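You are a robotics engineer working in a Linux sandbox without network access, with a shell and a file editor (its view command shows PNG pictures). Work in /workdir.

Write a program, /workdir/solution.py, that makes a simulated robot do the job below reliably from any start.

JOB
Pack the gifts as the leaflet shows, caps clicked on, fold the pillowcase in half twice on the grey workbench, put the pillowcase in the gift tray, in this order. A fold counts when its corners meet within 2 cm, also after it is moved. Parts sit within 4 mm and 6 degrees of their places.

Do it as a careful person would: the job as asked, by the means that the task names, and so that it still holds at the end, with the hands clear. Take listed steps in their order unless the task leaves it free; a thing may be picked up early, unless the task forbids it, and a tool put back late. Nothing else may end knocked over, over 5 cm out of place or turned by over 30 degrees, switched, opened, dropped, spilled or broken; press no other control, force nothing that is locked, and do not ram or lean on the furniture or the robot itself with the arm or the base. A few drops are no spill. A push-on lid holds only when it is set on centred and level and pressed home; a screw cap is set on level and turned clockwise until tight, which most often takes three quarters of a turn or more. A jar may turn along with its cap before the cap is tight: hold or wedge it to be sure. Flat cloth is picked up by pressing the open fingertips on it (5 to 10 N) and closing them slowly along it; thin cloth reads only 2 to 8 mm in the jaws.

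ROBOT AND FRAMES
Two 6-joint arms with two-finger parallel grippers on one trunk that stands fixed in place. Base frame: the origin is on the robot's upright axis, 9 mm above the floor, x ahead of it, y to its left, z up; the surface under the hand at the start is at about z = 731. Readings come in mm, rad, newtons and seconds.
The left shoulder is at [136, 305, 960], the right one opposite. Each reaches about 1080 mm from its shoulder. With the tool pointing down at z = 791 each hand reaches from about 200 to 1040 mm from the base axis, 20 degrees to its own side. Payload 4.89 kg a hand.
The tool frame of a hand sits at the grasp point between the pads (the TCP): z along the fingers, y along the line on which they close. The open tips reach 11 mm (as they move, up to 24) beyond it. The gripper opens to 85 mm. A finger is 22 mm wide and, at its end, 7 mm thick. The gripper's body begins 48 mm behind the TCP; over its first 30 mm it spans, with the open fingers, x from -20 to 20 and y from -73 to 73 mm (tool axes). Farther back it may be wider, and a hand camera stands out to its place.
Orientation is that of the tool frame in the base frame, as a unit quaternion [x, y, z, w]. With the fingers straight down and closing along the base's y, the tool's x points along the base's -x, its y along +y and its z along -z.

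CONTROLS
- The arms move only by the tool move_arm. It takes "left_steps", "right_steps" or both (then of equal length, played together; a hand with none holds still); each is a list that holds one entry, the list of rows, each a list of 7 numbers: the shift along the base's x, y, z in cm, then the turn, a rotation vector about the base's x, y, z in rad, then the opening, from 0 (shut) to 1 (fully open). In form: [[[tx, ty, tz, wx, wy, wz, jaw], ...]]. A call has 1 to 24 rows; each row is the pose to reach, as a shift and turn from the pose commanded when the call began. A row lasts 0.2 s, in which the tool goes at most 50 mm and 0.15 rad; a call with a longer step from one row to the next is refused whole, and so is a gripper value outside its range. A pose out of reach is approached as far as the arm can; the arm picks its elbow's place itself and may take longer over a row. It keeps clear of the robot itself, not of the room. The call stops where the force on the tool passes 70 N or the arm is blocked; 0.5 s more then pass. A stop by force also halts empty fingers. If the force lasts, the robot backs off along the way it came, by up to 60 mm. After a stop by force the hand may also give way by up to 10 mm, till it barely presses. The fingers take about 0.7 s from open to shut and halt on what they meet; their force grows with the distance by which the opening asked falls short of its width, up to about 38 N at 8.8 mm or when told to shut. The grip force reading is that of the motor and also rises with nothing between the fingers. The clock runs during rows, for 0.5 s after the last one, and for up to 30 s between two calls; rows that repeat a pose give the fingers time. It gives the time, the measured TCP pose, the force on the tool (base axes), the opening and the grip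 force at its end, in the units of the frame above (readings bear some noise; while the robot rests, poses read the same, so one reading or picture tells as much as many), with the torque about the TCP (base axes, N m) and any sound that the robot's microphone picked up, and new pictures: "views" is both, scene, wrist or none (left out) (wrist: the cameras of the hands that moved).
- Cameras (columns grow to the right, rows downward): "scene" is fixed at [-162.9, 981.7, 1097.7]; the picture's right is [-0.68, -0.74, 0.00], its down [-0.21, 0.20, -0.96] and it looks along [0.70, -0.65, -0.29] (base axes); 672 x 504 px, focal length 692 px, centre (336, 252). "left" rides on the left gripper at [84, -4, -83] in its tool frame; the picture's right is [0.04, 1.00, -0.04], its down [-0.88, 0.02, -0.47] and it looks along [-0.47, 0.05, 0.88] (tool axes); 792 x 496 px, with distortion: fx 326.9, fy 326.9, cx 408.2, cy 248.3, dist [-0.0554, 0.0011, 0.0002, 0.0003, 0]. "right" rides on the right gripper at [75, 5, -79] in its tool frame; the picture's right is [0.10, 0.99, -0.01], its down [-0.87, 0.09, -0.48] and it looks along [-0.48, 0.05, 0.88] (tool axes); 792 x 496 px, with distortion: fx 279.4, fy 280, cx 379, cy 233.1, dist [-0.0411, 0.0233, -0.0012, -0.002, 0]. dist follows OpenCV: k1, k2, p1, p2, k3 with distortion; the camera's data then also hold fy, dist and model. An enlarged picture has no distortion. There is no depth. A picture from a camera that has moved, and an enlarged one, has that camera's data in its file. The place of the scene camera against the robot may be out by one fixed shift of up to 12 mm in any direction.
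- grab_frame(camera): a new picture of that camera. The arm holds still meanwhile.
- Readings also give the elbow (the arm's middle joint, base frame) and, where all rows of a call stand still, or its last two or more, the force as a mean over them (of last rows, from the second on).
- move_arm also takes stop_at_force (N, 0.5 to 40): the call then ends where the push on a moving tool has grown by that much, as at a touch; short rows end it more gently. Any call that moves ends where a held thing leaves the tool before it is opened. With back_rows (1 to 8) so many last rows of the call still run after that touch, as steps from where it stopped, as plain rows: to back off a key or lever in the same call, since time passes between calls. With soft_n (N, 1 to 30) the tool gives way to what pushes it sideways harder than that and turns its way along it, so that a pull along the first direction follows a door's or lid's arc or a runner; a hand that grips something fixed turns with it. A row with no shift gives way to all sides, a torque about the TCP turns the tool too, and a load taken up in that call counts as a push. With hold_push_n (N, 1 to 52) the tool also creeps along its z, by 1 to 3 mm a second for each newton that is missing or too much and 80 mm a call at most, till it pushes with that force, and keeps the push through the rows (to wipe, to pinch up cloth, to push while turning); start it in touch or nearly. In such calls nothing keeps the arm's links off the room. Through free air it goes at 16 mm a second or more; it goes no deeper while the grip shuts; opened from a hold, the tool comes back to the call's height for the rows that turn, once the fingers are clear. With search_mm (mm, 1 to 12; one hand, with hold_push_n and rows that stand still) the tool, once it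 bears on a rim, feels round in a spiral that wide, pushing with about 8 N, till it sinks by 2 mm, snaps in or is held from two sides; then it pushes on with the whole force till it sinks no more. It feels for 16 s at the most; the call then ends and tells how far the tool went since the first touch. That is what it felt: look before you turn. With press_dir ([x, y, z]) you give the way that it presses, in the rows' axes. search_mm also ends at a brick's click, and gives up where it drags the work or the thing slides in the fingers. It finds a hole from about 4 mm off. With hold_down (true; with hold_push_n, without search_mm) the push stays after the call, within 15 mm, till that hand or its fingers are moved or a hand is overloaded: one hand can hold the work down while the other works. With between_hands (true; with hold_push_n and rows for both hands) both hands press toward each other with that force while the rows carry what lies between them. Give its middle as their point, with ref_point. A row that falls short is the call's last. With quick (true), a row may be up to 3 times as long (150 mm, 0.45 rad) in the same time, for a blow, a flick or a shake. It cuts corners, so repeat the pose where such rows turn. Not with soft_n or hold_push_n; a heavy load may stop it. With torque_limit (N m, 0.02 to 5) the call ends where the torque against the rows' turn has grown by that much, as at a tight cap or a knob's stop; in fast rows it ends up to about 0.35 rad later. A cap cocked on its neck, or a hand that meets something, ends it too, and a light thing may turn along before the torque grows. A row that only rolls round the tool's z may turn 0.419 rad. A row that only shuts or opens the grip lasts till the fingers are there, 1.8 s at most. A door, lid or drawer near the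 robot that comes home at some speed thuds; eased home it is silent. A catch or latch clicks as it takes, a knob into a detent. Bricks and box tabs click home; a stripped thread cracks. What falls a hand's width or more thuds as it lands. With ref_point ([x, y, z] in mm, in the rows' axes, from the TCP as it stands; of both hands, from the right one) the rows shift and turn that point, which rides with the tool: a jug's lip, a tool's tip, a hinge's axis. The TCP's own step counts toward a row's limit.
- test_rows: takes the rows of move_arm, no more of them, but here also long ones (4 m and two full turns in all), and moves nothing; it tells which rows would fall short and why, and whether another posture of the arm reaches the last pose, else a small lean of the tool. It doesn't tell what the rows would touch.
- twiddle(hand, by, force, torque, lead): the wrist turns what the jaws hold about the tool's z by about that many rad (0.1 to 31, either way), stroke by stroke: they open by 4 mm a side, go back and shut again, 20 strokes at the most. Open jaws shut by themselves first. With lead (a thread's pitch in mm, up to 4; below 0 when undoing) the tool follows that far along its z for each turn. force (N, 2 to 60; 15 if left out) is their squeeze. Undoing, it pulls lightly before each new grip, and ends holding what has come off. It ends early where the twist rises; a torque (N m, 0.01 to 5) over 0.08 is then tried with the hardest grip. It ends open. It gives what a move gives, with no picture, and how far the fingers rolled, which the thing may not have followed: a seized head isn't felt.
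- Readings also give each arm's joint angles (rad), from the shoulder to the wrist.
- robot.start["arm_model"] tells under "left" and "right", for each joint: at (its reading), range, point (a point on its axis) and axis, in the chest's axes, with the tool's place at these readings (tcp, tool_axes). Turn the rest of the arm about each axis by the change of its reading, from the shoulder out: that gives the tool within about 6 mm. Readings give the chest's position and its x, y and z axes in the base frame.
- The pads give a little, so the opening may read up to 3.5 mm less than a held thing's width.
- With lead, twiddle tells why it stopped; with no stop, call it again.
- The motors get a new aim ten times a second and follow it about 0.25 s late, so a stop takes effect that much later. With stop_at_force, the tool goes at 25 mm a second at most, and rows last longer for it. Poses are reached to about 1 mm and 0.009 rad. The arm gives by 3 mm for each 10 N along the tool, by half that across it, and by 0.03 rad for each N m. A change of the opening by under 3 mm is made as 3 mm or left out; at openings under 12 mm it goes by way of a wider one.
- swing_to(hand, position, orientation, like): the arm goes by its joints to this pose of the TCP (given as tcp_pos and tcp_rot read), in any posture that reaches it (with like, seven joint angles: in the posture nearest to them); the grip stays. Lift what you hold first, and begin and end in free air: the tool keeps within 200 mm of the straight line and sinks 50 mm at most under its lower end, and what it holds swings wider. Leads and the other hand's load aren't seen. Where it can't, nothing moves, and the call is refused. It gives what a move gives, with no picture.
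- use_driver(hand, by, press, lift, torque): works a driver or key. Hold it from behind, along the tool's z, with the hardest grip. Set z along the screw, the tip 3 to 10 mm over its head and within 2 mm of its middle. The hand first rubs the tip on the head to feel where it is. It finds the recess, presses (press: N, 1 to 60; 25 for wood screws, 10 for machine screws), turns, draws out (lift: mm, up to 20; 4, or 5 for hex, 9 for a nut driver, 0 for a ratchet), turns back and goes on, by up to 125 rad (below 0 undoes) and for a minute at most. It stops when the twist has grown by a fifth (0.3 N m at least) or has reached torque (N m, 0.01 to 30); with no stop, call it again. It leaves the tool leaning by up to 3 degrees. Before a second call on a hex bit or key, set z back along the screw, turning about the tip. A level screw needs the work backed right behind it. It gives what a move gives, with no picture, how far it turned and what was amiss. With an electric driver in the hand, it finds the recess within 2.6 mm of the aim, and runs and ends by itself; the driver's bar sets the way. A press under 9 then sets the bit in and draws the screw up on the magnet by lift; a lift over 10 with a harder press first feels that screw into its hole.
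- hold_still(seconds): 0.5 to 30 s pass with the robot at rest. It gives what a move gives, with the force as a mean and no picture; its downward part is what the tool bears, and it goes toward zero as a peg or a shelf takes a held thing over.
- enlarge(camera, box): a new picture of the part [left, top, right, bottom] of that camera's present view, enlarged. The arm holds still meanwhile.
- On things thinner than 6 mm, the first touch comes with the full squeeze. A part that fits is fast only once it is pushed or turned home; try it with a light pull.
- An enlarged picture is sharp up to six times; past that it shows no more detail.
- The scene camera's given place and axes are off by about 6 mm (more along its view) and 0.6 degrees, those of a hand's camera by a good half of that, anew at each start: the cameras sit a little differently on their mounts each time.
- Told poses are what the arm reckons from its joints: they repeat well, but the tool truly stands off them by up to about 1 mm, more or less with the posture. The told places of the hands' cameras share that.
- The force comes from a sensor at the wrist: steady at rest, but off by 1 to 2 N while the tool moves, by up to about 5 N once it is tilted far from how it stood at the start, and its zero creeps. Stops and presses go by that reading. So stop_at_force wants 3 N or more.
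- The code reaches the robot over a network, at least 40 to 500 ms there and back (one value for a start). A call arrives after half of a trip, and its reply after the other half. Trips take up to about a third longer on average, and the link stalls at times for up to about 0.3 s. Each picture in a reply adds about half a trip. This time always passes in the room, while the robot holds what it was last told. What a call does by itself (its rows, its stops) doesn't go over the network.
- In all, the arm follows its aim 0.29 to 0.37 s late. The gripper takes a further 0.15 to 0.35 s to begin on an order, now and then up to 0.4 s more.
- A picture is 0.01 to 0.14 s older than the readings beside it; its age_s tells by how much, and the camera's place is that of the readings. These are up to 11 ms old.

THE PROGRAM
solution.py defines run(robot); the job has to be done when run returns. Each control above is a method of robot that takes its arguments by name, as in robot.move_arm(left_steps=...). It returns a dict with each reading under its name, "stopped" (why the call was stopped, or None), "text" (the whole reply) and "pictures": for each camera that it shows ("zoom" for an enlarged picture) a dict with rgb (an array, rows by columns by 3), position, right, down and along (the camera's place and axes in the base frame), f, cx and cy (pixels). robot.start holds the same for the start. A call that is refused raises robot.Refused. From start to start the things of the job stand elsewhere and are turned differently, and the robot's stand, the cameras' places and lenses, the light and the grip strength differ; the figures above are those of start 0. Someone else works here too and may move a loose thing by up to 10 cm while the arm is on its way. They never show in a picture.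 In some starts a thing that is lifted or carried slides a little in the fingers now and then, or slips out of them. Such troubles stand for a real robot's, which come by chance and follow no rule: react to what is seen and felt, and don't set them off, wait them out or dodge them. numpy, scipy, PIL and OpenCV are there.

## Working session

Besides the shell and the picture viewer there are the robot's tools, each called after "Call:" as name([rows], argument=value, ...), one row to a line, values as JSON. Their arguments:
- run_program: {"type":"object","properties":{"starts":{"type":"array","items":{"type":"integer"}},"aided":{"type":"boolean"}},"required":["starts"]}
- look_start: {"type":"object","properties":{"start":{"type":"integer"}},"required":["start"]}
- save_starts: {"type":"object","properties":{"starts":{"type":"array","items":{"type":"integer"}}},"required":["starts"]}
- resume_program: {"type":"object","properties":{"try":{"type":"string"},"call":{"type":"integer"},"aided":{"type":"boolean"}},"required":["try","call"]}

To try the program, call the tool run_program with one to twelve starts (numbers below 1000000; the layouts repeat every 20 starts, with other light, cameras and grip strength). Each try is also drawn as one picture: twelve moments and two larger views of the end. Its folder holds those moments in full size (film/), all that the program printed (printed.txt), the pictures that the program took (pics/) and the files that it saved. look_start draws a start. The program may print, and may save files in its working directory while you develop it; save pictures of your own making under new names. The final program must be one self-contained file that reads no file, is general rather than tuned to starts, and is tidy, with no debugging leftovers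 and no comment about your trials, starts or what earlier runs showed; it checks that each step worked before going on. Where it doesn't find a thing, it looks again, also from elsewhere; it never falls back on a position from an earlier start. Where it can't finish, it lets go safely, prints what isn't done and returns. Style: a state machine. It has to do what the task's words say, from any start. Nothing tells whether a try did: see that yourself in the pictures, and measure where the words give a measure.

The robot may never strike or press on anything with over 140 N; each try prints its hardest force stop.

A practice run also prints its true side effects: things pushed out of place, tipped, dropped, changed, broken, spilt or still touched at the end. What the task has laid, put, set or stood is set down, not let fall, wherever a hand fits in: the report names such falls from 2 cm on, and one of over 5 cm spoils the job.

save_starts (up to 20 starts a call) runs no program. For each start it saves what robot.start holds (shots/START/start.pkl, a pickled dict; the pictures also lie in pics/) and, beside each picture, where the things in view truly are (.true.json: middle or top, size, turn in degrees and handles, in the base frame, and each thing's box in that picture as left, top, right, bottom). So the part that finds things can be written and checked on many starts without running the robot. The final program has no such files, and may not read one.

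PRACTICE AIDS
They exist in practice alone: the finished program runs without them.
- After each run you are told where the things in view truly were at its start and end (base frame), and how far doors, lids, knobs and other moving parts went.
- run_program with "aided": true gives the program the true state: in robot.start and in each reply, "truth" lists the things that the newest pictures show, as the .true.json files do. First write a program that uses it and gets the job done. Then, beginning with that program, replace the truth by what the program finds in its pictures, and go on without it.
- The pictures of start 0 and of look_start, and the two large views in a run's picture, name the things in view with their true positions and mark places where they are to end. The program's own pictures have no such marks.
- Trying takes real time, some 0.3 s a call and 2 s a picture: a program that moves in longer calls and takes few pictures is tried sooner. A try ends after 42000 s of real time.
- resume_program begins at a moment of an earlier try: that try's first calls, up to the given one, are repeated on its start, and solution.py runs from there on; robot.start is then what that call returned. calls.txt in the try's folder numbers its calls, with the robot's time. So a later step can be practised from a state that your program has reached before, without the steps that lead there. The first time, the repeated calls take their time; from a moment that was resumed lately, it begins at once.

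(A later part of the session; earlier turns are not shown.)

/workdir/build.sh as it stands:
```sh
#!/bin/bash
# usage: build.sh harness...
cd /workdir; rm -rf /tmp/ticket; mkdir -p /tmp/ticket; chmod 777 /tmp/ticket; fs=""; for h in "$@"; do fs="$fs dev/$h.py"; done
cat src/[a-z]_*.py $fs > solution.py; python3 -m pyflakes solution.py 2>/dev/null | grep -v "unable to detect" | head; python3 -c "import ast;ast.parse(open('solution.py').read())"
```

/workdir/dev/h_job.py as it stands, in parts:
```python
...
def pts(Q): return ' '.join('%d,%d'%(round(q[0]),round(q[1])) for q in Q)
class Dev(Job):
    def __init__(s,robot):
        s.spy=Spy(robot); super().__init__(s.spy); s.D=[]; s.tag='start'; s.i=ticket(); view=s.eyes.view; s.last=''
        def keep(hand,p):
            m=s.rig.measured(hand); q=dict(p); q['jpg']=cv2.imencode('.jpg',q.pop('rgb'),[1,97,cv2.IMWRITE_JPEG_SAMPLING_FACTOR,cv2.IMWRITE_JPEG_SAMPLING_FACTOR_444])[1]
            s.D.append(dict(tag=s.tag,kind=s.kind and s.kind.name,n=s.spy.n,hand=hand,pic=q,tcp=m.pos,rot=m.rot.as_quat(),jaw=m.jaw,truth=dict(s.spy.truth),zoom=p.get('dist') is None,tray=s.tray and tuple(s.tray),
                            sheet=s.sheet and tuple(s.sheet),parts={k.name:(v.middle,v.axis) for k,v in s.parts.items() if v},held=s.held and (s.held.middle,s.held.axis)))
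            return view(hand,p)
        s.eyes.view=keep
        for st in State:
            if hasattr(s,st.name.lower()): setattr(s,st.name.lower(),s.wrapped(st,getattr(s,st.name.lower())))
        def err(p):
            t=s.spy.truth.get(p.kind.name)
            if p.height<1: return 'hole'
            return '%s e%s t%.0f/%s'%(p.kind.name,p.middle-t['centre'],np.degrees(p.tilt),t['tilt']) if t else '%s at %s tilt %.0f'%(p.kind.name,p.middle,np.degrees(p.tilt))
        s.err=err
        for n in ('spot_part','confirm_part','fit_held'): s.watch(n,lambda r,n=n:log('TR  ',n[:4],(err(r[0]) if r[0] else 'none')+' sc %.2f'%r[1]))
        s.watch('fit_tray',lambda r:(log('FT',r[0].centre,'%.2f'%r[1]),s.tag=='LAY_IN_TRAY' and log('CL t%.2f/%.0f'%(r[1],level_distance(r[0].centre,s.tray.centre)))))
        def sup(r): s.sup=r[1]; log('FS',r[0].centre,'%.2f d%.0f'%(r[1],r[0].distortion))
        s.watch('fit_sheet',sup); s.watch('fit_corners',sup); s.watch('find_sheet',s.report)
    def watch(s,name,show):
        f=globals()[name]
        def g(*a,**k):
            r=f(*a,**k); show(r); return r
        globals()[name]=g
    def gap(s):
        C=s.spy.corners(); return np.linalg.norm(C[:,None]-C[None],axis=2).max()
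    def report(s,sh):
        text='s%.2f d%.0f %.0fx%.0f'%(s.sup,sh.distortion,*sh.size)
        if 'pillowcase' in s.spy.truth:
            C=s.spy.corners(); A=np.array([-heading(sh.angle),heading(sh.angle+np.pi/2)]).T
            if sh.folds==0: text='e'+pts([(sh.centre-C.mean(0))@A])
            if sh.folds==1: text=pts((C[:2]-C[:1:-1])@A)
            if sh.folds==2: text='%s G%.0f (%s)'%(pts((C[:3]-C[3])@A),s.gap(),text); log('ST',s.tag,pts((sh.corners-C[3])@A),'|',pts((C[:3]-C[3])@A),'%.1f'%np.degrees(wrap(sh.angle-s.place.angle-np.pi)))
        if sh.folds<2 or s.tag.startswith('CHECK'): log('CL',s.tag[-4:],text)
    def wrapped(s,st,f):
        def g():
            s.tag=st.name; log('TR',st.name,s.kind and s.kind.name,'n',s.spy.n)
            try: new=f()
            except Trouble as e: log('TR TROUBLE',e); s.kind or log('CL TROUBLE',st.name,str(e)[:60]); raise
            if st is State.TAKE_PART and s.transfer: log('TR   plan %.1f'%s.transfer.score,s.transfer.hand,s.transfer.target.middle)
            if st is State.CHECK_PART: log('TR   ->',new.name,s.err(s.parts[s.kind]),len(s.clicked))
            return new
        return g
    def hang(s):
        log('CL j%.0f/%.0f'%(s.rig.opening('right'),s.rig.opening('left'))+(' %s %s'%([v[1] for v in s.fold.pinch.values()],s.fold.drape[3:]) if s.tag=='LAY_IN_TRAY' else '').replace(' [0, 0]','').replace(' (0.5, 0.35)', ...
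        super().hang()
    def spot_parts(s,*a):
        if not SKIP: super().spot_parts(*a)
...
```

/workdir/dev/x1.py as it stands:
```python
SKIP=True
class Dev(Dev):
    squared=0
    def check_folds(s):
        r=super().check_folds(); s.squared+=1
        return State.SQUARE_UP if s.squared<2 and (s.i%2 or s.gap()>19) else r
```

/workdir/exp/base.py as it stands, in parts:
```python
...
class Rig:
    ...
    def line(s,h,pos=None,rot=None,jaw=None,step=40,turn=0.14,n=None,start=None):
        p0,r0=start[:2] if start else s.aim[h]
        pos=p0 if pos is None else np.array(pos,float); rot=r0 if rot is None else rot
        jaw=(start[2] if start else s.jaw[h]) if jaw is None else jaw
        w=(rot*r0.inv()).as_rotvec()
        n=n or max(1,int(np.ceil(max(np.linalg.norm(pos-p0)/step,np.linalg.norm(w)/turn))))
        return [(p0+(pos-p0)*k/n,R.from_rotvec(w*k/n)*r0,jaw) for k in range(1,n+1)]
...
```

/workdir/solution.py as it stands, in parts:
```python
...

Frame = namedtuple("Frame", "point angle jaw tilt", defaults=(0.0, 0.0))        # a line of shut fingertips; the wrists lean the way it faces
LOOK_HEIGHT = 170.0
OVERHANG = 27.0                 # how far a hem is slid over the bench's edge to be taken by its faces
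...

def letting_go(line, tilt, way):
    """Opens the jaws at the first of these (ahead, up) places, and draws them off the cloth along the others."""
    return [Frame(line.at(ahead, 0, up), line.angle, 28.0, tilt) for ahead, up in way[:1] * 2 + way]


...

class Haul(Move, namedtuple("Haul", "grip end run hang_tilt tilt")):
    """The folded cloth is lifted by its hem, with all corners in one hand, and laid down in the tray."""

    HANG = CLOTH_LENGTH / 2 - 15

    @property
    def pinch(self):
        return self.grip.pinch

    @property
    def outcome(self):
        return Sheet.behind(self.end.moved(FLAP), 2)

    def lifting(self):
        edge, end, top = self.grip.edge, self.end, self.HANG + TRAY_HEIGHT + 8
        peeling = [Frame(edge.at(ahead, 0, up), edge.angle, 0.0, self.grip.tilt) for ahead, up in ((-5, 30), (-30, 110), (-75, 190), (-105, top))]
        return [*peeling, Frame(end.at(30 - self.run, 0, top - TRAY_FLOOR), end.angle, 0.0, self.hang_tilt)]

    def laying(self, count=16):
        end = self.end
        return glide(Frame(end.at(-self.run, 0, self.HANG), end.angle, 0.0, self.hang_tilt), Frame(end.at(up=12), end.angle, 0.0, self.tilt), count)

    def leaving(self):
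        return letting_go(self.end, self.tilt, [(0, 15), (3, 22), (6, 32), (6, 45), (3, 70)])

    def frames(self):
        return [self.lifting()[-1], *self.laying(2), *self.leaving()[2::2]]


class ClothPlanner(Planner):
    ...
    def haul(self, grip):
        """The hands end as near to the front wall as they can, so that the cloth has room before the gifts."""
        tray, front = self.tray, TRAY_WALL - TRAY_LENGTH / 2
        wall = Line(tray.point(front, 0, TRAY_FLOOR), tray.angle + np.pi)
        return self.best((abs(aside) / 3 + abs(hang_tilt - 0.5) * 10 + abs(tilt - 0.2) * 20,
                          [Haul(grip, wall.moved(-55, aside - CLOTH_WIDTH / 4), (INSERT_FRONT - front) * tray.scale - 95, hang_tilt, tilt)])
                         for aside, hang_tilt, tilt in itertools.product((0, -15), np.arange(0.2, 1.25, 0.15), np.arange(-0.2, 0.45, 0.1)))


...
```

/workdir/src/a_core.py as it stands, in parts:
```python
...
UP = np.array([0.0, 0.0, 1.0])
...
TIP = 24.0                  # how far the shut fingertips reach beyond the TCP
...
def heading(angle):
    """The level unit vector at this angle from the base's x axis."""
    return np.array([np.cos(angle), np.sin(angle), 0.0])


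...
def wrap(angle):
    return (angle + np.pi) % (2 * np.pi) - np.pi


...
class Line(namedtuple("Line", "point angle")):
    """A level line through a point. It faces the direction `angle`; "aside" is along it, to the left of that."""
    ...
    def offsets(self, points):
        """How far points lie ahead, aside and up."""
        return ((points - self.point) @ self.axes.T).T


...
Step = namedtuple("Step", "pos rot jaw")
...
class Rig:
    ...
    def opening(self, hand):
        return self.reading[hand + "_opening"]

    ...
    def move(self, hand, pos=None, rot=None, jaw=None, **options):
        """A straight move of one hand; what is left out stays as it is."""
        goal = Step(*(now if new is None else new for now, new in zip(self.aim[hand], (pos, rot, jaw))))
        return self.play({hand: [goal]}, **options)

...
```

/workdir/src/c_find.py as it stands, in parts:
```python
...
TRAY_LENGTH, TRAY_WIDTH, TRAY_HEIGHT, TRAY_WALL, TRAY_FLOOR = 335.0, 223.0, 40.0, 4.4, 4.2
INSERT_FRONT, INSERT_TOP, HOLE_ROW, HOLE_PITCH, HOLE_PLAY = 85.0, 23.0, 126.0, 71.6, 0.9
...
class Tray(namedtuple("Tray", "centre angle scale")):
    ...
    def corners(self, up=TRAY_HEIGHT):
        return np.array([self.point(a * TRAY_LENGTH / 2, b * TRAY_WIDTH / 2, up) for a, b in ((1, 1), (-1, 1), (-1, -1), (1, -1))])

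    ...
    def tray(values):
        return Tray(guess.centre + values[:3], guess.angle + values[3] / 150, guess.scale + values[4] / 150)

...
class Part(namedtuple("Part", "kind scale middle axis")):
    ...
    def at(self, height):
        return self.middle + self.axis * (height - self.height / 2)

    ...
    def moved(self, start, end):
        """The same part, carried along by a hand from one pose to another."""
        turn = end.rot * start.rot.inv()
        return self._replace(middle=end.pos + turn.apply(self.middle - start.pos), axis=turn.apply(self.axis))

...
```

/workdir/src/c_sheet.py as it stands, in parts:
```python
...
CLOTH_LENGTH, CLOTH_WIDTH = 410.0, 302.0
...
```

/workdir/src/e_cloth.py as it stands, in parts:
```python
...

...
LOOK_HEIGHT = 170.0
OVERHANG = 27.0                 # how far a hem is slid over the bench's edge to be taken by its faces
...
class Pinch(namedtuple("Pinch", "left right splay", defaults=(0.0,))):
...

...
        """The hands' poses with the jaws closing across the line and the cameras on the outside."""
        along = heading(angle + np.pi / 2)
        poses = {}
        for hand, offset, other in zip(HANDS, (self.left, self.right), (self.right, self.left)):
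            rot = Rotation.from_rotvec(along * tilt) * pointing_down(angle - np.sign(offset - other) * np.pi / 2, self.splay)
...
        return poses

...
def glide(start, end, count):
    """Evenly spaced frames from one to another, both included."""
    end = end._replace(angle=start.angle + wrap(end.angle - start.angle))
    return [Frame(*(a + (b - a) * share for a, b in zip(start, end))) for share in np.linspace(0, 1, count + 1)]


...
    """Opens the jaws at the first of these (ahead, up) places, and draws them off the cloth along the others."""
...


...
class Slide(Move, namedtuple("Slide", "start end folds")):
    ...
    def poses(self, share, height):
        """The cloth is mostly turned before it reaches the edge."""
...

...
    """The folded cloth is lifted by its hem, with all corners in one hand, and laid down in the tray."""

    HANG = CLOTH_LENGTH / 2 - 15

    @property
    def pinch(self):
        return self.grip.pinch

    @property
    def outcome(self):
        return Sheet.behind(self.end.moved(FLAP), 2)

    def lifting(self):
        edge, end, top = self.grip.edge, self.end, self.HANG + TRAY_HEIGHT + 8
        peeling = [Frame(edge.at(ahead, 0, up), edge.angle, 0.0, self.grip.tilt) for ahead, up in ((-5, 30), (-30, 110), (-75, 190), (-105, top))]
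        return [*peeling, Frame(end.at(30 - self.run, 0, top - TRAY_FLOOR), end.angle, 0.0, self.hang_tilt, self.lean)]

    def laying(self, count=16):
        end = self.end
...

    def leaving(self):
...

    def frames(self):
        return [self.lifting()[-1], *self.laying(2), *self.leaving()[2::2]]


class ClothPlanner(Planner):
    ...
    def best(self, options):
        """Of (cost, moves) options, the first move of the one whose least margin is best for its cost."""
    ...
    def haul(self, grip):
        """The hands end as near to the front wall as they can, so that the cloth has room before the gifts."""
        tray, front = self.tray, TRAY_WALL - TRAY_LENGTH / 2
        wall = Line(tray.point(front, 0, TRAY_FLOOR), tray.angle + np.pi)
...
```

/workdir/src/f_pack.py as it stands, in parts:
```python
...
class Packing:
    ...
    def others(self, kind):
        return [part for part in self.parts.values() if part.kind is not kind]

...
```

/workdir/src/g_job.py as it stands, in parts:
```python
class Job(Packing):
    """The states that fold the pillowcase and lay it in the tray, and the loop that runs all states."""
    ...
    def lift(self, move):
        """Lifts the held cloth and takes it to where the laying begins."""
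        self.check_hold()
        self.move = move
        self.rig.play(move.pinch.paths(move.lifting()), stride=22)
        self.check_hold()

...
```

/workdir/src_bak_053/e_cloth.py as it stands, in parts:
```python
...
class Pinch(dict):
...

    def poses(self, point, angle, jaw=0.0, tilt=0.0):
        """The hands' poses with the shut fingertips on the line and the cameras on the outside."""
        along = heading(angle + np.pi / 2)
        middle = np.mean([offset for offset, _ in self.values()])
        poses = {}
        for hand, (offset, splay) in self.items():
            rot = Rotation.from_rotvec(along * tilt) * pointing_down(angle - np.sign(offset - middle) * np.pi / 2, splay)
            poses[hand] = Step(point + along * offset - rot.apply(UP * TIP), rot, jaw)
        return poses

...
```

```bash
cd /workdir; python3 - <<'E'
p='src/e_cloth.py'; s=open(p).read()
s=s.replace('''Frame = namedtuple("Frame", "point angle jaw tilt", defaults=(0.0, 0.0))        # a line of shut fingertips; the wrists lean the way it faces
''','''# A line of shut fingertips. Both wrists `tilt` the way it faces; the left one may also `lean` outwards, to reach farther.
Frame = namedtuple("Frame", "point angle jaw tilt lean", defaults=(0.0, 0.0, 0.0))
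''')
s=s.replace('''    def poses(self, point, angle, jaw=0.0, tilt=0.0):''','''    def poses(self, point, angle, jaw=0.0, tilt=0.0, lean=0.0):''')
s=s.replace('''            poses[hand] = Step(point + along * offset - rot.apply(UP * TIP), rot, jaw)
''','''            poses[hand] = Step(point + along * offset - rot.apply(UP * TIP), rot * Rotation.from_euler("y", -lean * (hand == "left")), jaw)
''')
s=s.replace('''def letting_go(line, tilt, way):
    """Opens the jaws at the first of these (ahead, up) places, and draws them off the cloth along the others."""
    return [Frame(line.at(ahead, 0, up), line.angle, 28.0, tilt) for ahead, up in way[:1] * 2 + way]''','''def letting_go(line, tilt, way, lean=0.0):
    """Opens the jaws at the first of these (ahead, up) places, and draws them off the cloth along the others."""
    return [Frame(line.at(ahead, 0, up), line.angle, 28.0, tilt, lean) for ahead, up in way[:1] * 2 + way]''')
s=s.replace('''class Haul(Move, namedtuple("Haul", "grip end run hang_tilt tilt")):''','''class Haul(Move, namedtuple("Haul", "grip end run hang_tilt tilt lean")):''')
s=s.replace('''top - TRAY_FLOOR), end.angle, 0.0, self.hang_tilt)]''','''top - TRAY_FLOOR), end.angle, 0.0, self.hang_tilt, self.lean)]''')
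s=s.replace('''        return glide(Frame(end.at(-self.run, 0, self.HANG), end.angle, 0.0, self.hang_tilt), Frame(end.at(up=12), end.angle, 0.0, self.tilt), count)

    def leaving(self):
        return letting_go(self.end, self.tilt, [(0, 15), (3, 22), (6, 32), (6, 45), (3, 70)])''','''        return glide(Frame(end.at(-self.run, 0, self.HANG), end.angle, 0.0, self.hang_tilt, self.lean),
                     Frame(end.at(up=12), end.angle, 0.0, self.tilt, self.lean / 3), count)

    def leaving(self):
        return letting_go(self.end, self.tilt, [(0, 15), (3, 22), (6, 32), (6, 45), (3, 70)], self.lean / 3)''')
s=s.replace('''        return self.best((abs(aside) / 3 + abs(hang_tilt - 0.5) * 10 + abs(tilt - 0.2) * 20,
                          [Haul(grip, wall.moved(-55, aside - CLOTH_WIDTH / 4), (INSERT_FRONT - front) * tray.scale - 95, hang_tilt, tilt)])
                         for aside, hang_tilt, tilt in itertools.product((0, -15), np.arange(0.2, 1.25, 0.15), np.arange(-0.2, 0.45, 0.1)))''','''        return self.best((abs(aside) / 3 + abs(hang_tilt - 0.5) * 10 + abs(tilt - 0.2) * 20 + lean * 30,
                          [Haul(grip, wall.moved(-55, aside - CLOTH_WIDTH / 4), (INSERT_FRONT - front) * tray.scale - 95, hang_tilt, tilt, lean)])
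                         for aside, hang_tilt, tilt, lean
                         in itertools.product((0, -12), np.arange(0.2, 1.0, 0.15), np.arange(-0.2, 0.45, 0.1), np.arange(0, 0.8, 0.15)))''')
open(p,'w').write(s)
E
cd dev; python3 plan2.py
```

```text
 0  turn 60 v55 0.7 0.3 m22 (0.4s) | grip v0 0.7 m64 sl57 | te -0.4 m21 | grip v22 0.7 m34 sl42 | haul 0.50 0.2 m31 1.0s
 0  turn 70 v56 0.7 0.3 m6 (0.3s) | grip v2 0.7 m45 sl45 | te -0.4 m19 | grip v24 0.7 m34 sl41 | haul 0.50 0.2 m31 0.9s
 1  turn 80 v-12 0.5 0.5 m21 (0.1s) | grip v-111 0.7 m27 sl80 | te -0.6 m73 | grip v-89 0.7 m31 sl52 | haul 0.80 0.2 m20 0.6s
 1  turn 80 v-12 0.5 0.5 m21 (0.1s) | grip v-111 0.7 m63 sl80 | te -0.6 m73 | grip v-89 0.7 m34 sl52 | haul 0.80 0.2 m26 0.6s
 2  turn 90 v-56 0.5 0.5 m38 (0.1s) | grip v-156 0.7 m24 sl80 | te -0.6 m72 | grip v-134 0.7 m30 sl70 | haul 0.50 0.0 m18 0.7s
 2  turn 90 v-46 0.5 0.5 m31 (0.1s) | grip v-146 0.7 m38 sl80 | te -0.6 m72 | grip v-124 0.7 m34 sl70 | haul 0.50 -0.1 m20 0.7s
 3  turn 90 v-47 0.5 0.5 m22 (0.1s) | grip v-146 0.7 m33 sl57 | te -0.6 m73 | grip v-124 0.7 m34 sl70 | haul 0.50 0.1 m18 0.6s
 3  turn 90 v-47 0.5 0.5 m22 (0.1s) | grip v-146 0.7 m41 sl57 | te -0.6 m73 | grip v-124 0.7 m34 sl70 | haul 0.50 0.2 m21 0.7s
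 4  turn 90 v-12 0.5 0.5 m26 (0.1s) | grip v-111 0.7 m27 sl80 | te -0.6 m73 | grip v-89 0.7 m33 sl70 | haul 0.50 0.2 m28 0.6s
 4  turn 90 v-12 0.5 0.5 m26 (0.1s) | grip v-111 0.7 m34 sl80 | te -0.6 m73 | grip v-89 0.7 m34 sl70 | haul 0.50 0.2 m28 0.6s
 5  turn 90 v22 0.5 0.5 m26 (0.1s) | grip v-76 0.7 m52 sl80 | te -0.6 m73 | grip v-54 0.7 m34 sl70 | haul 0.50 0.2 m31 0.6s
 5  turn 90 v22 0.5 0.5 m26 (0.1s) | grip v-76 0.7 m73 sl80 | te -0.6 m72 | grip v-54 0.7 m34 sl70 | haul 0.50 0.2 m20 0.6s
 6  turn 90 v-47 0.5 0.5 m33 (0.1s) | grip v-146 0.7 m18 sl80 | te -0.6 m73 | grip v-124 0.7 m18 sl70 | haul 0.50 0.2 m23 0.7s
 6  turn 90 v-47 0.5 0.5 m33 (0.1s) | grip v-146 0.7 m73 sl80 | te -0.6 m73 | grip v-124 0.7 m34 sl70 | haul 0.65 0.2 m21 0.6s
 7  turn 90 v-47 0.5 0.5 m21 (0.1s) | grip v-146 0.7 m73 sl80 | te -0.5 m38 | grip v-124 0.7 m34 sl66 | haul 0.65 0.2 m19 0.7s
 7  turn 90 v-47 0.5 0.5 m21 (0.1s) | grip v-146 0.7 m73 sl80 | te -0.5 m35 | grip v-124 0.7 m34 sl66 | haul 0.95 0.2 m21 0.6s
 8  turn 90 v33 0.5 0.5 m32 (0.1s) | grip v-51 0.7 m20 sl80 | te -0.6 m72 | grip v-29 0.7 m25 sl67 | haul 0.50 0.2 m33 0.6s
 8  turn 90 v53 0.5 0.5 m22 (0.1s) | grip v-46 0.7 m42 sl45 | te -0.6 m64 | grip v-24 0.7 m34 sl46 | haul 0.50 0.2 m31 0.6s
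 9  turn 90 v-47 0.5 0.5 m27 (0.1s) | grip v-146 0.7 m73 sl80 | te -0.4 m35 | grip v-124 0.7 m34 sl70 | haul 0.95 0.3 m17 0.6s
 9  turn 90 v8 0.5 0.3 m20 (0.1s) | grip v-106 0.7 m73 sl80 | te -0.4 m21 | grip v-84 0.7 m34 sl64 | haul 0.95 0.2 m22 0.6s
10  turn 90 v-2 0.5 0.5 m30 (0.2s) | grip v-56 0.7 m20 sl80 | te -0.6 m73 | grip v-34 0.7 m24 sl67 | haul 0.50 0.2 m29 0.7s
10  turn 90 v-12 0.5 0.5 m36 (0.1s) | grip v-111 0.7 m64 sl80 | te -0.6 m72 | grip v-89 0.7 m34 sl70 | haul 0.50 0.2 m25 0.6s
11  turn 80 v22 0.7 0.5 m20 (0.3s) | grip v-76 0.7 m73 sl80 | te -0.4 m32 | grip v-54 0.7 m34 sl47 | haul 0.50 0.2 m29 0.7s
11  turn 80 v22 0.7 0.5 m15 (0.4s) | grip v-76 0.7 m73 sl80 | te -0.4 m30 | grip v-54 0.7 m34 sl47 | haul 0.65 0.2 m28 0.9s
12  turn 90 v-47 0.5 0.3 m30 (0.1s) | grip v-146 0.7 m42 sl70 | te -0.6 m42 | grip v-124 0.7 m34 sl69 | haul 0.80 0.2 m18 0.6s
12  turn 90 v-47 0.5 0.3 m30 (0.1s) | grip v-146 0.7 m70 sl70 | te -0.6 m39 | grip v-124 0.7 m34 sl69 | haul 0.80 0.2 m23 0.6s
13  turn 80 v22 0.5 0.5 m34 (0.2s) | grip v-76 0.7 m50 sl80 | te -0.6 m29 | grip v-54 0.7 m34 sl51 | haul 0.50 0.2 m29 0.6s
13  turn 80 v22 0.5 0.5 m28 (0.2s) | grip v-76 0.7 m68 sl80 | te -0.6 m27 | grip v-54 0.7 m34 sl51 | haul 0.50 0.2 m29 0.6s
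14  turn 80 v82 0.7 0.3 m18 (0.3s) | grip v-16 0.7 m73 sl57 | te -0.4 m29 | grip v5 0.7 m34 sl40 | haul 0.50 0.2 m30 0.8s
14  turn 70 v46 0.7 0.3 m17 (0.5s) | grip v-37 0.7 m73 sl44 | te -0.4 m20 | grip v-15 0.7 m34 sl43 | haul 0.50 0.2 m27 1.0s
15  turn 90 v67 0.5 0.5 m21 (0.1s) | grip v-31 0.7 m22 sl59 | te -0.6 m73 | grip v-9 0.7 m24 sl60 | haul 0.50 0.2 m33 0.6s
15  turn 90 v22 0.5 0.5 m45 (0.1s) | grip v-76 0.7 m47 sl80 | te -0.6 m73 | grip v-54 0.7 m34 sl70 | haul 0.50 0.2 m31 0.6s
16  turn 90 v42 0.5 0.5 m24 (0.2s) | grip v-11 0.7 m20 sl57 | te -0.6 m72 | grip v10 0.7 m23 sl57 | haul 0.50 0.2 m31 0.7s
16  turn 90 v22 0.5 0.5 m36 (0.1s) | grip v-76 0.7 m68 sl80 | te -0.6 m72 | grip v-54 0.7 m33 sl70 | haul 0.50 0.2 m31 0.6s
17  turn 90 v-46 0.5 0.5 m20 (0.1s) | grip v-146 0.7 m20 sl80 | te -0.6 m62 | grip v-124 0.7 m33 sl64 | haul 0.50 0.2 m27 0.6s
17  turn 90 v-46 0.5 0.5 m20 (0.1s) | grip v-146 0.7 m20 sl80 | te -0.6 m60 | grip v-124 0.7 m33 sl64 | haul 0.50 0.2 m26 0.6s
18  turn 90 v-47 0.5 0.5 m31 (0.1s) | grip v-146 0.7 m20 sl75 | te -0.6 m73 | grip v-124 0.7 m34 sl70 | haul 0.50 0.2 m19 0.6s
18  turn 90 v-47 0.5 0.5 m31 (0.1s) | grip v-146 0.7 m20 sl75 | te -0.6 m73 | grip v-124 0.7 m34 sl70 | haul 0.50 0.1 m19 0.6s
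19  turn 90 v22 0.5 0.3 m19 (0.1s) | grip v-76 0.7 m29 sl80 | te -0.6 m73 | grip v-54 0.7 m32 sl61 | haul 0.50 0.2 m28 0.6s
19  turn 90 v22 0.5 0.3 m19 (0.1s) | grip v-76 0.7 m70 sl80 | te -0.6 m73 | grip v-54 0.7 m34 sl61 | haul 0.50 0.2 m27 0.6s
```

```bash
cd /workdir; cat dev/t11.py dev/t10.py dev/pk.py sum.py; grep -n "truth\[" dev/h_m.py dev/h_face.py dev/h_fast.py | head
```

```text
import sys,pickle,glob; import numpy as np
from scipy.spatial.transform import Rotation
run=sys.argv[1]; tags=sys.argv[2].split(',')
for f in sorted(glob.glob(f'runs/{run}_start*/pack.pkl')):
    st=f.split('start')[1].split('/')[0]
    if sys.argv[3:] and st not in sys.argv[3:]: continue
    D=pickle.load(open(f,'rb'))['D']; print('start',st); seen=set()
    for x in D:
        if x['tag'] not in tags or x['tag'] in seen: continue
        seen.add(x['tag'])
        b=x['truth']['grey workbench_top']; N=np.radians(b['yaw']-90); A=np.array([[np.cos(N),np.sin(N),0],[-np.sin(N),np.cos(N),0],[0,0,1]]); e=np.array(b['top'])+A[0]*b['size'][1]/2
        C=(np.array(x['truth']['pillowcase']['own_corners'])-e)@A.T; tip=(x['tcp']+Rotation.from_quat(x['rot']).apply([0,0,24])-e)@A.T
        print('  %-6s'%x['tag'],' '.join('%5d,%3d,%3d'%tuple(np.round(c)) for c in C),' tip %d,%d,%d'%tuple(np.round(tip)))
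import sys; sys.path.insert(0,'dev')
from pk import *
run=sys.argv[1]; tags=sys.argv[2].split(','); I=[]
for st in sys.argv[3:]:
    d,V=loadrun(f'{run}_start{st}')
    for t in tags:
        t,*n=t.split('#'); t,*h=t.split(':'); W=[v for v in V if v.x['tag']==t and v.x['hand'][0]==(h or 'r')[0]]; n=int(n[0]) if n else 0
        if len(W)<=n: I.append(np.zeros((10,10,3),np.uint8)); continue
        v=W[n]; im=v.rgb[...,::-1]
        im=(im[:,120:672] if v.x['zoom'] else im[80:440,190:590]).astype(np.float32); lo,hi=np.percentile(im,[2,99]); im=np.clip((im-lo)/(hi-lo),0,1)*255
        im=cv2.resize(im.astype(np.uint8),(400,360),interpolation=cv2.INTER_AREA); cv2.putText(im,f"{st} {t}",(5,22),0,.7,(0,255,0),2); I.append(im)
c=len(tags) if 2<len(tags)<7 else 5 if len(tags)==10 else 4
sheet(I,c,min(1,1800/400/c))
import pickle,glob,numpy as np,cv2,sys
sys.path.insert(0,'/workdir')
from mont import mont
np.set_printoptions(precision=1, suppress=True, linewidth=170)
for _f in sorted(glob.glob('/workdir/src/[a-z]_*.py')): exec(compile(open(_f).read(),_f,'exec'))
KINDS={k.name:k for k in GIFTS+CAPS}
def loadrun(pat,sel=lambda x:True):
    d=pickle.load(open(sorted(glob.glob(f'/workdir/runs/{pat}/pack.pkl'))[-1],'rb')); cams={h:Camera() for h in HANDS}; V=[]
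    for h,(m,c) in d['cams'].items(): cams[h].mount,cams[h].cast=m,c
    for x in d['D']:
        if sel(x):
            p=dict(x['pic']); p['rgb']=cv2.imdecode(p['jpg'],1)
            v=View(p,Step(x['tcp'],Rotation.from_quat(x['rot']),x['jaw']),cams[x['hand']]); v.x=x; V.append(v)
    return d,V
def draw(v,pts,img=None,col=(0,255,0)):
    img=v.rgb[...,::-1].copy() if img is None else img
    for q in v.project(pts): cv2.circle(img,tuple((q*16).astype(int)),24,col,-1,cv2.LINE_AA,4)
    return img
def sheet(imgs,cols,scale,out='v/a.jpg'):
    h,w=max(i.shape[0] for i in imgs),max(i.shape[1] for i in imgs); rows=-(-len(imgs)//cols); S=np.zeros((rows*h,cols*w,3),np.uint8)
    for k,i in enumerate(imgs): S[k//cols*h:k//cols*h+i.shape[0],k%cols*w:k%cols*w+i.shape[1]]=i
    cv2.imwrite('/workdir/'+out,cv2.resize(S,None,fx=scale,fy=scale,interpolation=cv2.INTER_AREA),[1,90])
import sys,glob,re
import numpy as np
for d in sorted(glob.glob(f'/workdir/runs/{sys.argv[1]}*')):
    L=[l[3:].rstrip() for l in open(d+'/log.txt') if l.startswith('TR')]
    out=[]; st=''
    for l in L:
        for a in ('lavender ',' bottle','sleep balm ','pillow ','white spray ','balm '): l=l.replace(a,'')
        l=re.sub(' +',' ',l)
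        if l.startswith(('TROUBLE','EXC')): out.append(f'[{st}: {l[8:60]}]')
        elif l[0]!=' ':
            st=l
            if l.startswith(('SEARCH','FIND_TRAY','GIVE')): out.append(l)
        elif l.startswith(' tray'): out.append(l[:-9])
        elif l.startswith(' ->') and 'CHOOSE' not in l: out.append(l)
        elif l.startswith(' plan') and float(l.split()[1])<4: out.append(f'({st}{l[:11]})')
        elif m:=re.search(r'e\[(.*)\] t(\d+)/(\d+) sc (.*)',l):
            e=np.array(m[1].split(),float); dt=abs(int(m[2])-int(m[3])); dt=min(dt,abs(180-int(m[2])-int(m[3]))) if re.search('lid|cap',l) else dt
            if np.hypot(*e[:2])>2.5 or abs(e[2])>3.5 or dt>5 or float(m[4])<(0.45 if st.startswith('SURVEY') or 'fit_' in l else 0.58): out.append(f'({st.split()[0]} n{st.split()[-1]}{l})')
        elif 'hole' in l and float(l.split()[-1])<0.7 or 'none' in l: out.append(f'({st}{l})')
    print(d[-9:],'last:',st,*out)
dev/h_m.py:2:    b=s.spy.truth['grey workbench_top']; N=s.a+np.pi; N=N+wrap(4*(np.radians(b['yaw'])-N))/4; e=np.array(b['top'])+heading(N)*b['size'][1]/2
dev/h_m.py:66:    s.shot('l1',HANDS); rel(s,'tray'); log('CL x%.2f z%d'%(tr.scale,s.spy.truth['pillowcase']['top_z']-s.zt))
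dev/h_face.py:2:    b=s.spy.truth['grey workbench_top']; N=s.a+np.pi; N=N+wrap(4*(np.radians(b['yaw'])-N))/4; e=np.array(b['top'])+heading(N)*b['size'][1]/2; return Line(e,N)
dev/h_face.py:46:    s.shot('f2',HANDS); C=E(s,s.C()); log('CL f2',p3((C[[1,2,3]]-C[0])),'G%.0f'%s.gap(),'z%d'%(s.spy.truth['pillowcase']['top_z']-s.zt))
dev/h_face.py:75:    s.shot('l1',HANDS); rel(s,'tray'); log('CL x%.2f z%d'%(tr.scale,s.spy.truth['pillowcase']['top_z']-s.zt))
dev/h_fast.py:16:        s.zt=zt=spy.truth['grey workbench_top']['top'][2]; C=spy.corners(); s.a=a=bearing(C[2]+C[3]-C[0]-C[1]); s.place=Line(at_height(C.mean(0),zt),a)
dev/h_fast.py:17:        tr=spy.truth['gift tray_top']; ta=np.radians(tr['yaw']); ta=a+wrap(4*(ta-a))/4; sc=tr['size'][1]/247
```

```bash
cd /workdir; sed -n 126,310p src/f_pack.py
```

```text
    def find_tray(self):
        """Sees whether the tray still stands where it did, and finds it anew if not."""
        tray, support = fit_tray(self.look_round(self.tray.point(40, 0, 0), distance=380)[0], self.tray,
                                 [self.parts[kind] for kind in self.packed], STANDING_TRAY)
        if support < 0.35:
            views = self.look_over_bench()
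            self.place_tray(fit_tray(views, spot_tray(views, self.bench.chart)._replace(scale=tray.scale), (), STANDING_TRAY)[0])
            self.bench = Bench(views, self.bench.chart)
            return State.FIND_TRAY
        self.place_tray(tray)
        self.tray_in_doubt = False
        return State.CHOOSE_PART

    def choose_part(self):
        """The leaflet's order: the three gifts, then the two caps."""
        self.kind = next((kind for kind in GIFTS + CAPS if kind not in self.packed), None)
        if self.kind is None:
            return State.FIND_CLOTH
        return State.FIND_PART if self.kind in self.parts else State.SEARCH_PARTS

    def search_parts(self):
        self.spot_parts(self.look_over_bench(), set(GIFTS + CAPS) - self.packed)
        return State.CHOOSE_PART

    def find_part(self):
        """Looks closely where the part was last seen, and round about if it is not there."""
        last = self.parts[self.kind]
        whole, close = self.look_round(last.middle, last.height / 2 + 40)
        if not whole:
            return State.SEARCH_PARTS
        others, place = [self.tray, *self.others(self.kind)], at_height(last.middle, self.level)
        part, score = spot_part(close, last, Chart(place, 0, (130, 130), 2.5), self.bench, others, thorough=True)
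        if score < 0.5 or level_distance(part.middle, last.middle) > 35:
            self.parts[self.kind], score = spot_part(whole, last, Chart(place, 0, (330, 330), 3), self.bench, others, thorough=True)
            if score < 0.35 or level_distance(self.parts[self.kind].middle, last.middle) < 10:
                return State.SEARCH_PARTS
            return State.FIND_PART
        if self.kind in CAPS:
            part = right_way_up(close, part)
        self.parts[self.kind] = part._replace(axis=UP) if part.tilt < 0.07 else part
        return State.TAKE_PART

    def take_part(self):
        """Makes sure from above that the part is still there, grips it and lifts it."""
        rig, part = self.rig, self.parts[self.kind]
        planner = self.planner(self.kind)
        score, hand, take, put, target = transfer = planner.next_move(part, self.seat(self.kind))
        if score < -3:
            raise Trouble(f"no hand fits round the {self.kind.name}")
        self.transfer = transfer
        back = way_back(take, part, 10)
        self.go(hand, take._replace(pos=take.pos + back))
        views = [self.eyes.closeup(hand, part.middle, part.height / 2 + 30)]
        seen, support = confirm_part(views, part, [self.tray, *self.others(self.kind)])
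        if support < 0.4:
            return State.FIND_PART
        take = take._replace(pos=take.pos + seen.middle - part.middle)
        rig.move(hand, take.pos + back)
        if rig.move(hand, take.pos, stride=5, stop_at_force=5):
            if np.linalg.norm(rig.measured(hand).pos - take.pos) > 4:
                raise Trouble(f"the fingers met something on their way to the {self.kind.name}")
            rig.shift([hand], UP * 1.5)
        rig.move(hand, jaw=0.0)
        if not -5 < rig.opening(hand) - 2 * part.radius < 3:
            rig.move(hand, jaw=take.jaw)
            raise Trouble(f"the {self.kind.name} is not squarely in the jaws")
        grasp = rig.measured(hand)
        self.held = seen.moved(grasp, TOOL)
        self.held = self.held._replace(middle=self.held.middle * (1, 0, 1), axis=unit(self.held.axis * (1, 0, 1)))
        rig.shift([hand], UP * (planner.around.highest_between(grasp.pos, put.pos) + 25 - seen.lowest))
        return State.SEAT_PART if self.tray.covers(target.middle) else State.SET_DOWN

    def carry(self, pose):
        """Takes the held part to a pose at its present height, and makes sure that it is still in the jaws."""
        hand = self.transfer.hand
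        self.rig.travel({hand: pose._replace(jaw=0.0)}, self.rig.aim[hand].pos[2], stride=25)
        if self.rig.opening(hand) < 5:
            raise Slipped(f"the {self.kind.name} slipped out of the fingers")

    def release(self, jaw):
        """Opens the jaws and draws them off the part."""
        hand = self.transfer.hand
        pose = self.rig.measured(hand)
        self.parts[self.kind], self.held = self.held.moved(TOOL, pose), None
        self.rig.move(hand, jaw=jaw)
        self.rig.shift([hand], way_back(pose, self.parts[self.kind], 25), stride=25)

    def set_down(self):
        """Sets the part down on the bench, where the next grip can take it."""
        _, hand, _, put, target = self.transfer
        self.carry(put._replace(pos=put.pos + UP * 22))
        if not self.rig.move(hand, put.pos - UP * 25, stride=2, stop_at_force=4):
            raise Trouble(f"the {self.kind.name} did not reach the bench")
        self.release(put.jaw)
        self.parts[self.kind] = target
        if self.tray_in_doubt:
            return State.FIND_TRAY
        return State.TAKE_PART if put.rot.apply(UP)[2] < -0.99 and target.standing else State.FIND_PART

    def see_seat(self, hand):
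        """Corrects the tray's place by a close look at the held part's hole, or at the gift that it closes."""
        mark = self.tray.hole(self.slots[self.kind], self.kind) if self.kind in GIFTS else self.seat(CAPPED[self.kind][0])
        seen, support = confirm_part([self.eyes.closeup(hand, mark.at(0.7 * mark.height), mark.radius + 25)], mark,
                                     [self.tray, self.held.moved(TOOL, self.rig.measured(hand)),
                                      *(self.parts[kind] for kind in self.packed - {mark.kind})])
        if support < 0.45:
            self.tray_in_doubt = True
            raise Trouble(f"the seat of the {self.kind.name} is not where it was")
        self.place_tray(self.tray._replace(centre=at_height(self.tray.centre + seen.middle - mark.middle, self.level)))

    def see_held(self, hand):
        """Sees how the part sits between the fingers."""
        pose = self.rig.measured(hand)
        part = self.held.moved(TOOL, pose)
        part, support = fit_held(self.eyes.closeup(hand, part.middle, part.height / 2 + 20), part, pose)
        if support > 0.35:
            self.held = part.moved(pose, TOOL)

    def seat_part(self):
        """Lowers a gift into its hole, or a cap on to its gift."""
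        rig, (_, hand, _, put, _) = self.rig, self.transfer
        above = put._replace(pos=at_height(put.pos, rig.aim[hand].pos[2]))
        aside = above._replace(pos=above.pos - put.rot.apply([40, 0, 0]))
        self.carry(aside if rig.margin({hand: aside}) > 5 else above)
        self.see_seat(hand)
        self.see_held(hand)
        seat, entry = self.seat(self.kind), ENTRY[self.kind] * self.tray.scale
        rot = put.rot * Rotation.align_vectors(UP, -self.held.axis)[0] if self.held.tilt < np.pi - 0.05 else put.rot
        home = seat.at(0) - rot.apply(self.held.at(0))
        self.carry(Step(home + UP * (entry + 10), rot, 0.0))
        rig.sounds.clear()
        rig.move(hand, home - UP * 8, stride=2, stop_at_force=5)
        if rig.measured(hand).pos[2] - home[2] > 0.7 * entry:
            rig.play({hand: [rig.aim[hand]] * 4}, hold_push_n=9, search_mm=4)
        if rig.measured(hand).pos[2] - home[2] > 0.75 * entry:
            self.tray_in_doubt = True
            raise Trouble(f"the {self.kind.name} does not go home")
        if self.kind in CAPS:
            rig.play({hand: [rig.aim[hand]] * 5}, hold_push_n=12)
        self.release(put.jaw)
        return State.PRESS_CAP if self.kind in CAPS else State.CHECK_PART

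    def press_cap(self):
        """Presses on the middle of the cap with the shut fingertips till it clicks."""
        rig, (_, hand, _, put, _) = self.rig, self.transfer
        cap = self.parts[self.kind]
        top = cap.at(cap.height) + UP * TIP
        rig.travel({hand: Step(top + UP * 15, put.rot, 0.0)}, rig.aim[hand].pos[2])
        rig.move(hand, top - UP * 15, stride=3, stop_at_force=5)
        for push in (25, 40, 52):
            rig.play({hand: [rig.aim[hand]] * 7}, hold_push_n=push)
            if any("snap" in sound or "click" in sound for sound in rig.sounds):
                self.clicked.add(self.kind)
                break
        rig.shift([hand], UP * 80, stride=20)
        return State.CHECK_PART

    def check_part(self):
        """Sees whether the part sits level and fully down in its place; a cap must also have clicked."""
        seat = self.seat(self.kind)
        _, close = self.look_round(seat.middle, seat.height / 2 + 30, turns=(-1.0, 0.6))
        hiding = [self.tray, *(self.parts[kind] for kind in self.packed if level_distance(self.parts[kind].middle, seat.middle) > 5)]
        part, support = fit_part(close, confirm_part(close, seat, hiding)[0], hiding)
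        self.parts[self.kind] = part
        if support < 0.45:
            return State.FIND_PART
        if part.tilt > 0.1 or part.middle[2] - seat.middle[2] > 3.5 or self.kind in set(CAPS) - self.clicked:
            return State.TAKE_PART
        self.packed.add(self.kind)
        self.place_tray(self.tray._replace(centre=at_height(self.tray.centre + part.middle - seat.middle, self.level)))
        return State.CHOOSE_PART

    def recover_part(self):
        """Lifts the hand clear. A part that it still holds is stood on the bench; a lost one is looked for below it."""
        if self.transfer is None:
            return State.CHOOSE_PART if self.slots else State.SURVEY
        rig, hand = self.rig, self.transfer.hand
        rig.move(hand, at_height(rig.aim[hand].pos, max(rig.aim[hand].pos[2], self.level + CRUISE + 30)), stride=20)
        if self.held and rig.opening(hand) < 5:
            self.parts[self.kind], self.held = self.held.resting(at_height(rig.aim[hand].pos, self.level)), None
        if not self.held:
            return State.CHOOSE_PART
        self.transfer = self.planner(self.kind).putting_away(hand, self.held)
        return State.SET_DOWN
```

```bash
cd /workdir; cp dev/h_job.py dev/h_job_old.py; python3 - <<'E'
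p='dev/h_job.py'; s=open(p).read()
a=s.index("    def report(s,sh):"); b=s.index("    def wrapped(")
s=s[:a]+'''    def aided(s): return 'pillowcase' in s.spy.truth
    def report(s,sh):
        text='s%.2f d%.0f %.0fx%.0f'%(s.sup,sh.distortion,*sh.size)
        if s.aided():
            C=s.spy.corners(); A=np.array([-heading(sh.angle),heading(sh.angle+np.pi/2)]).T
            if sh.folds==0: text='e'+pts([(sh.centre-C.mean(0))@A])
            if sh.folds==1: text=pts((C[:2]-C[:1:-1])@A)
            if sh.folds==2: text='G%.0f (%s)'%(s.gap(),text)
        log('CL','F%d'%sh.folds if s.tag[0]!='C' else 'END',text)
    def corner(s,c):
        if s.aided():
            O=c.offsets(s.spy.corners()).T; log('CC',s.tag[:4],pts([o for o in O if np.hypot(*o[:2])<60]) or 'none', '@'+pts([s.edge.offsets(c.point)]))
    def true_edge(s):
        b=s.spy.truth['grey workbench_top']; N=s.edge.angle; N=N+wrap(4*(np.radians(b['yaw'])-N))/4; return Line(np.array(b['top'])+heading(N)*b['size'][1]/2,N)
    def find_cloth(s):
        r=super().find_cloth()
        if s.aided(): T=s.true_edge(); o=s.edge.offsets(T.point); log('CL edge %.1f %.1fdeg z%.1f'%(-o[0],np.degrees(wrap(s.edge.angle-T.angle)),-o[2]))
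        return r
'''+s[b:]
a=s.index("    def hang(s):"); b=s.index("    def spot_parts(")
s=s[:a]+'''    def lift(s,move):
        log('CL j%.0f/%.0f'%(s.rig.opening('left'),s.rig.opening('right'))+(' %.2f %.1f %.2f'%move[3:] if s.tag=='LAY_IN_TRAY' else ''))
        super().lift(move)
'''+s[b:]
s=s.replace("s.watch('find_sheet',s.report)","s.watch('find_sheet',s.report); s.watch('find_corner',s.corner)")
open(p,'w').write(s)
E
echo "SKIP=True" > dev/x1.py
cat > dev/x2.py <<'E'
Job.MOST_VISITS=3
E
./build.sh h_base h_job x1 x2
```

```text
(no output)
```

Call:
run_program(starts=[4,9,2,0], aided=true)

```text
start 4: the program ran to its end; ended at 144 s after 78 calls; force stops 0; side effects: none; picture: runs/054_start4/film.png
truly, at the start (base frame, mm): pillow mist bottle middle [480.0, 418.0, 795.0], turned -55.0 degrees; sleep balm jar middle [420.0, 324.0, 759.0], turned -165.0 degrees; lavender oil bottle middle [671.0, 408.0, 784.0], turned -78.0 degrees; white spray cap middle [567.0, 419.0, 759.0], turned 160.0 degrees; balm lid middle [593.0, 349.0, 754.0], turned -82.0 degrees; pillowcase middle [576.0, 43.0, 738.0], its own corners [[369.0, 198.0, 739.0], [372.0, -104.0, 739.0], [774.0, -105.0, 740.0], [772.0, 196.0, 739.0]], 100% lying open; grey workbench top [751.0, 16.0, 738.0], turned -89.0 degrees; gift tray top [525.0, -323.0, 742.0], turned -89.0 degrees; gift tray middle [562.0, -323.0, 757.0], turned -89.0 degrees; small gift board middle [555.0, 390.0, 742.0], turned -106.0 degrees; gift set leaflet middle [945.0, 4.0, 875.0], turned -80.0 degrees
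truly, at the end (base frame, mm): pillow mist bottle middle [480.0, 418.0, 795.0], turned -55.0 degrees; sleep balm jar middle [420.0, 324.0, 759.0], turned -165.0 degrees; lavender oil bottle middle [671.0, 408.0, 784.0], turned -78.0 degrees; white spray cap middle [567.0, 419.0, 759.0], turned 160.0 degrees; balm lid middle [593.0, 349.0, 754.0], turned -82.0 degrees; pillowcase middle [576.0, 43.0, 738.0], its own corners [[369.0, 198.0, 739.0], [372.0, -104.0, 739.0], [774.0, -105.0, 740.0], [772.0, 196.0, 739.0]], 100% lying open; grey workbench top [751.0, 16.0, 738.0], turned -89.0 degrees; gift tray top [525.0, -323.0, 742.0], turned -89.0 degrees; small gift board middle [555.0, 390.0, 742.0], turned -106.0 degrees; gift tray middle [562.0, -323.0, 757.0], turned -89.0 degrees
FOLD_ONCE: the arms cannot reach where the pillowcase has to go
FOLD_ONCE: the arms cannot reach where the pillowcase has to go
FOLD_ONCE: the arms cannot reach where the pillowcase has to go
Not done: fold the pillowcase in half; fold it in half again; lay it neatly in the gift tray.

start 9: the program ran to its end; ended at 235 s after 110 calls; force stops 0; side effects: none; picture: runs/054_start9/film.png
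truly, at the start (base frame, mm): pillow mist bottle middle [771.0, 96.0, 799.0], turned 62.0 degrees; sleep balm jar middle [652.0, 238.0, 776.0], turned 154.0 degrees; lavender oil bottle middle [814.0, 312.0, 760.0], turned 167.0 degrees; white spray cap middle [843.0, 134.0, 767.0], turned 100.0 degrees; balm lid middle [687.0, 149.0, 760.0], turned 57.0 degrees; pillowcase middle [689.0, -140.0, 745.0], its own corners [[530.0, 64.0, 745.0], [453.0, -227.0, 745.0], [841.0, -335.0, 746.0], [918.0, -44.0, 745.0]], 100% lying open; grey workbench top [850.0, -212.0, 744.0], turned -104.0 degrees; gift tray top [538.0, -478.0, 748.0], turned -104.0 degrees; gift tray middle [578.0, -488.0, 765.0], turned -104.0 degrees; small gift board middle [749.0, 192.0, 748.0], turned -104.0 degrees
truly, at the end (base frame, mm): pillow mist bottle middle [771.0, 96.0, 799.0], turned 62.0 degrees; sleep balm jar middle [652.0, 238.0, 776.0], turned 154.0 degrees; lavender oil bottle middle [814.0, 312.0, 760.0], turned 167.0 degrees; white spray cap middle [843.0, 134.0, 767.0], turned 100.0 degrees; balm lid middle [687.0, 149.0, 760.0], turned 57.0 degrees; pillowcase middle [513.0, -480.0, 755.0], its own corners [[443.0, -384.0, 754.0], [443.0, -390.0, 749.0], [443.0, -389.0, 751.0], [451.0, -380.0, 752.0]], 26% lying open; grey workbench top [850.0, -212.0, 744.0], turned -104.0 degrees; gift tray top [538.0, -478.0, 748.0], turned -104.0 degrees; gift tray middle [578.0, -488.0, 765.0], turned -104.0 degrees

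start 2: the program ran to its end; ended at 156 s after 76 calls; force stops 0; side effects: none; picture: runs/054_start2/film.png
truly, at the start (base frame, mm): pillow mist bottle middle [635.0, 298.0, 797.0], turned -36.0 degrees; sleep balm jar middle [423.0, 363.0, 765.0], turned 90.0 degrees; lavender oil bottle middle [471.0, 255.0, 786.0], turned 107.0 degrees; white spray cap middle [612.0, 198.0, 761.0], turned 61.0 degrees; balm lid middle [395.0, 218.0, 755.0], turned -38.0 degrees; pillowcase middle [519.0, -63.0, 740.0], its own corners [[335.0, 120.0, 740.0], [295.0, -179.0, 740.0], [694.0, -237.0, 741.0], [734.0, 61.0, 740.0]], 100% lying open; grey workbench top [688.0, -114.0, 739.0], turned -97.0 degrees; gift tray top [415.0, -418.0, 743.0], turned -97.0 degrees; gift set leaflet middle [905.0, -176.0, 870.0], turned -117.0 degrees; small gift board middle [497.0, 267.0, 743.0], turned -97.0 degrees; gift tray middle [453.0, -423.0, 758.0], turned -97.0 degrees
truly, at the end (base frame, mm): pillow mist bottle middle [635.0, 298.0, 797.0], turned -36.0 degrees; sleep balm jar middle [423.0, 363.0, 765.0], turned 90.0 degrees; lavender oil bottle middle [471.0, 255.0, 786.0], turned 107.0 degrees; white spray cap middle [612.0, 198.0, 761.0], turned 61.0 degrees; balm lid middle [395.0, 218.0, 755.0], turned -38.0 degrees; pillowcase middle [519.0, -63.0, 740.0], its own corners [[335.0, 120.0, 740.0], [295.0, -179.0, 740.0], [694.0, -237.0, 741.0], [734.0, 61.0, 740.0]], 100% lying open; grey workbench top [688.0, -114.0, 739.0], turned -97.0 degrees; gift tray top [415.0, -418.0, 743.0], turned -97.0 degrees; gift tray middle [453.0, -423.0, 758.0], turned -97.0 degrees; small gift board middle [497.0, 267.0, 743.0], turned -97.0 degrees
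FOLD_ONCE: the arms cannot reach where the pillowcase has to go
FOLD_ONCE: the arms cannot reach where the pillowcase has to go
FOLD_ONCE: the arms cannot reach where the pillowcase has to go
Not done: fold the pillowcase in half; fold it in half again; lay it neatly in the gift tray.

start 0: the program ran to its end; ended at 152 s after 78 calls; force stops 0; side effects: none; picture: runs/054_start0/film.png
truly, at the start (base frame, mm): pillow mist bottle middle [692.0, 629.0, 791.0], turned -49.0 degrees; sleep balm jar middle [500.0, 507.0, 761.0], turned 4.0 degrees; lavender oil bottle middle [606.0, 560.0, 779.0], turned 139.0 degrees; white spray cap middle [718.0, 522.0, 753.0], turned -111.0 degrees; balm lid middle [599.0, 443.0, 747.0], turned 126.0 degrees; pillowcase middle [688.0, 191.0, 731.0], its own corners [[452.0, 298.0, 732.0], [520.0, 4.0, 732.0], [914.0, 90.0, 733.0], [846.0, 383.0, 732.0]], 100% lying open; grey workbench top [865.0, 203.0, 731.0], turned -76.0 degrees; gift tray top [715.0, -178.0, 735.0], turned -76.0 degrees; small gift board middle [616.0, 522.0, 735.0], turned -65.0 degrees
truly, at the end (base frame, mm): pillow mist bottle middle [692.0, 629.0, 791.0], turned -49.0 degrees; sleep balm jar middle [500.0, 507.0, 761.0], turned 4.0 degrees; lavender oil bottle middle [606.0, 560.0, 779.0], turned 139.0 degrees; white spray cap middle [718.0, 522.0, 753.0], turned -111.0 degrees; balm lid middle [599.0, 443.0, 747.0], turned 126.0 degrees; pillowcase middle [688.0, 191.0, 731.0], its own corners [[452.0, 298.0, 732.0], [520.0, 4.0, 732.0], [914.0, 90.0, 733.0], [846.0, 383.0, 732.0]], 100% lying open; grey workbench top [865.0, 203.0, 731.0], turned -76.0 degrees; gift tray top [715.0, -178.0, 735.0], turned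 -76.0 degrees; small gift board middle [616.0, 522.0, 735.0], turned -65.0 degrees
FOLD_ONCE: the arms cannot reach where the pillowcase has to go
FOLD_ONCE: the arms cannot reach where the pillowcase has to go
FOLD_ONCE: the arms cannot reach where the pillowcase has to go
Not done: fold the pillowcase in half; fold it in half again; lay it neatly in the gift tray.
```

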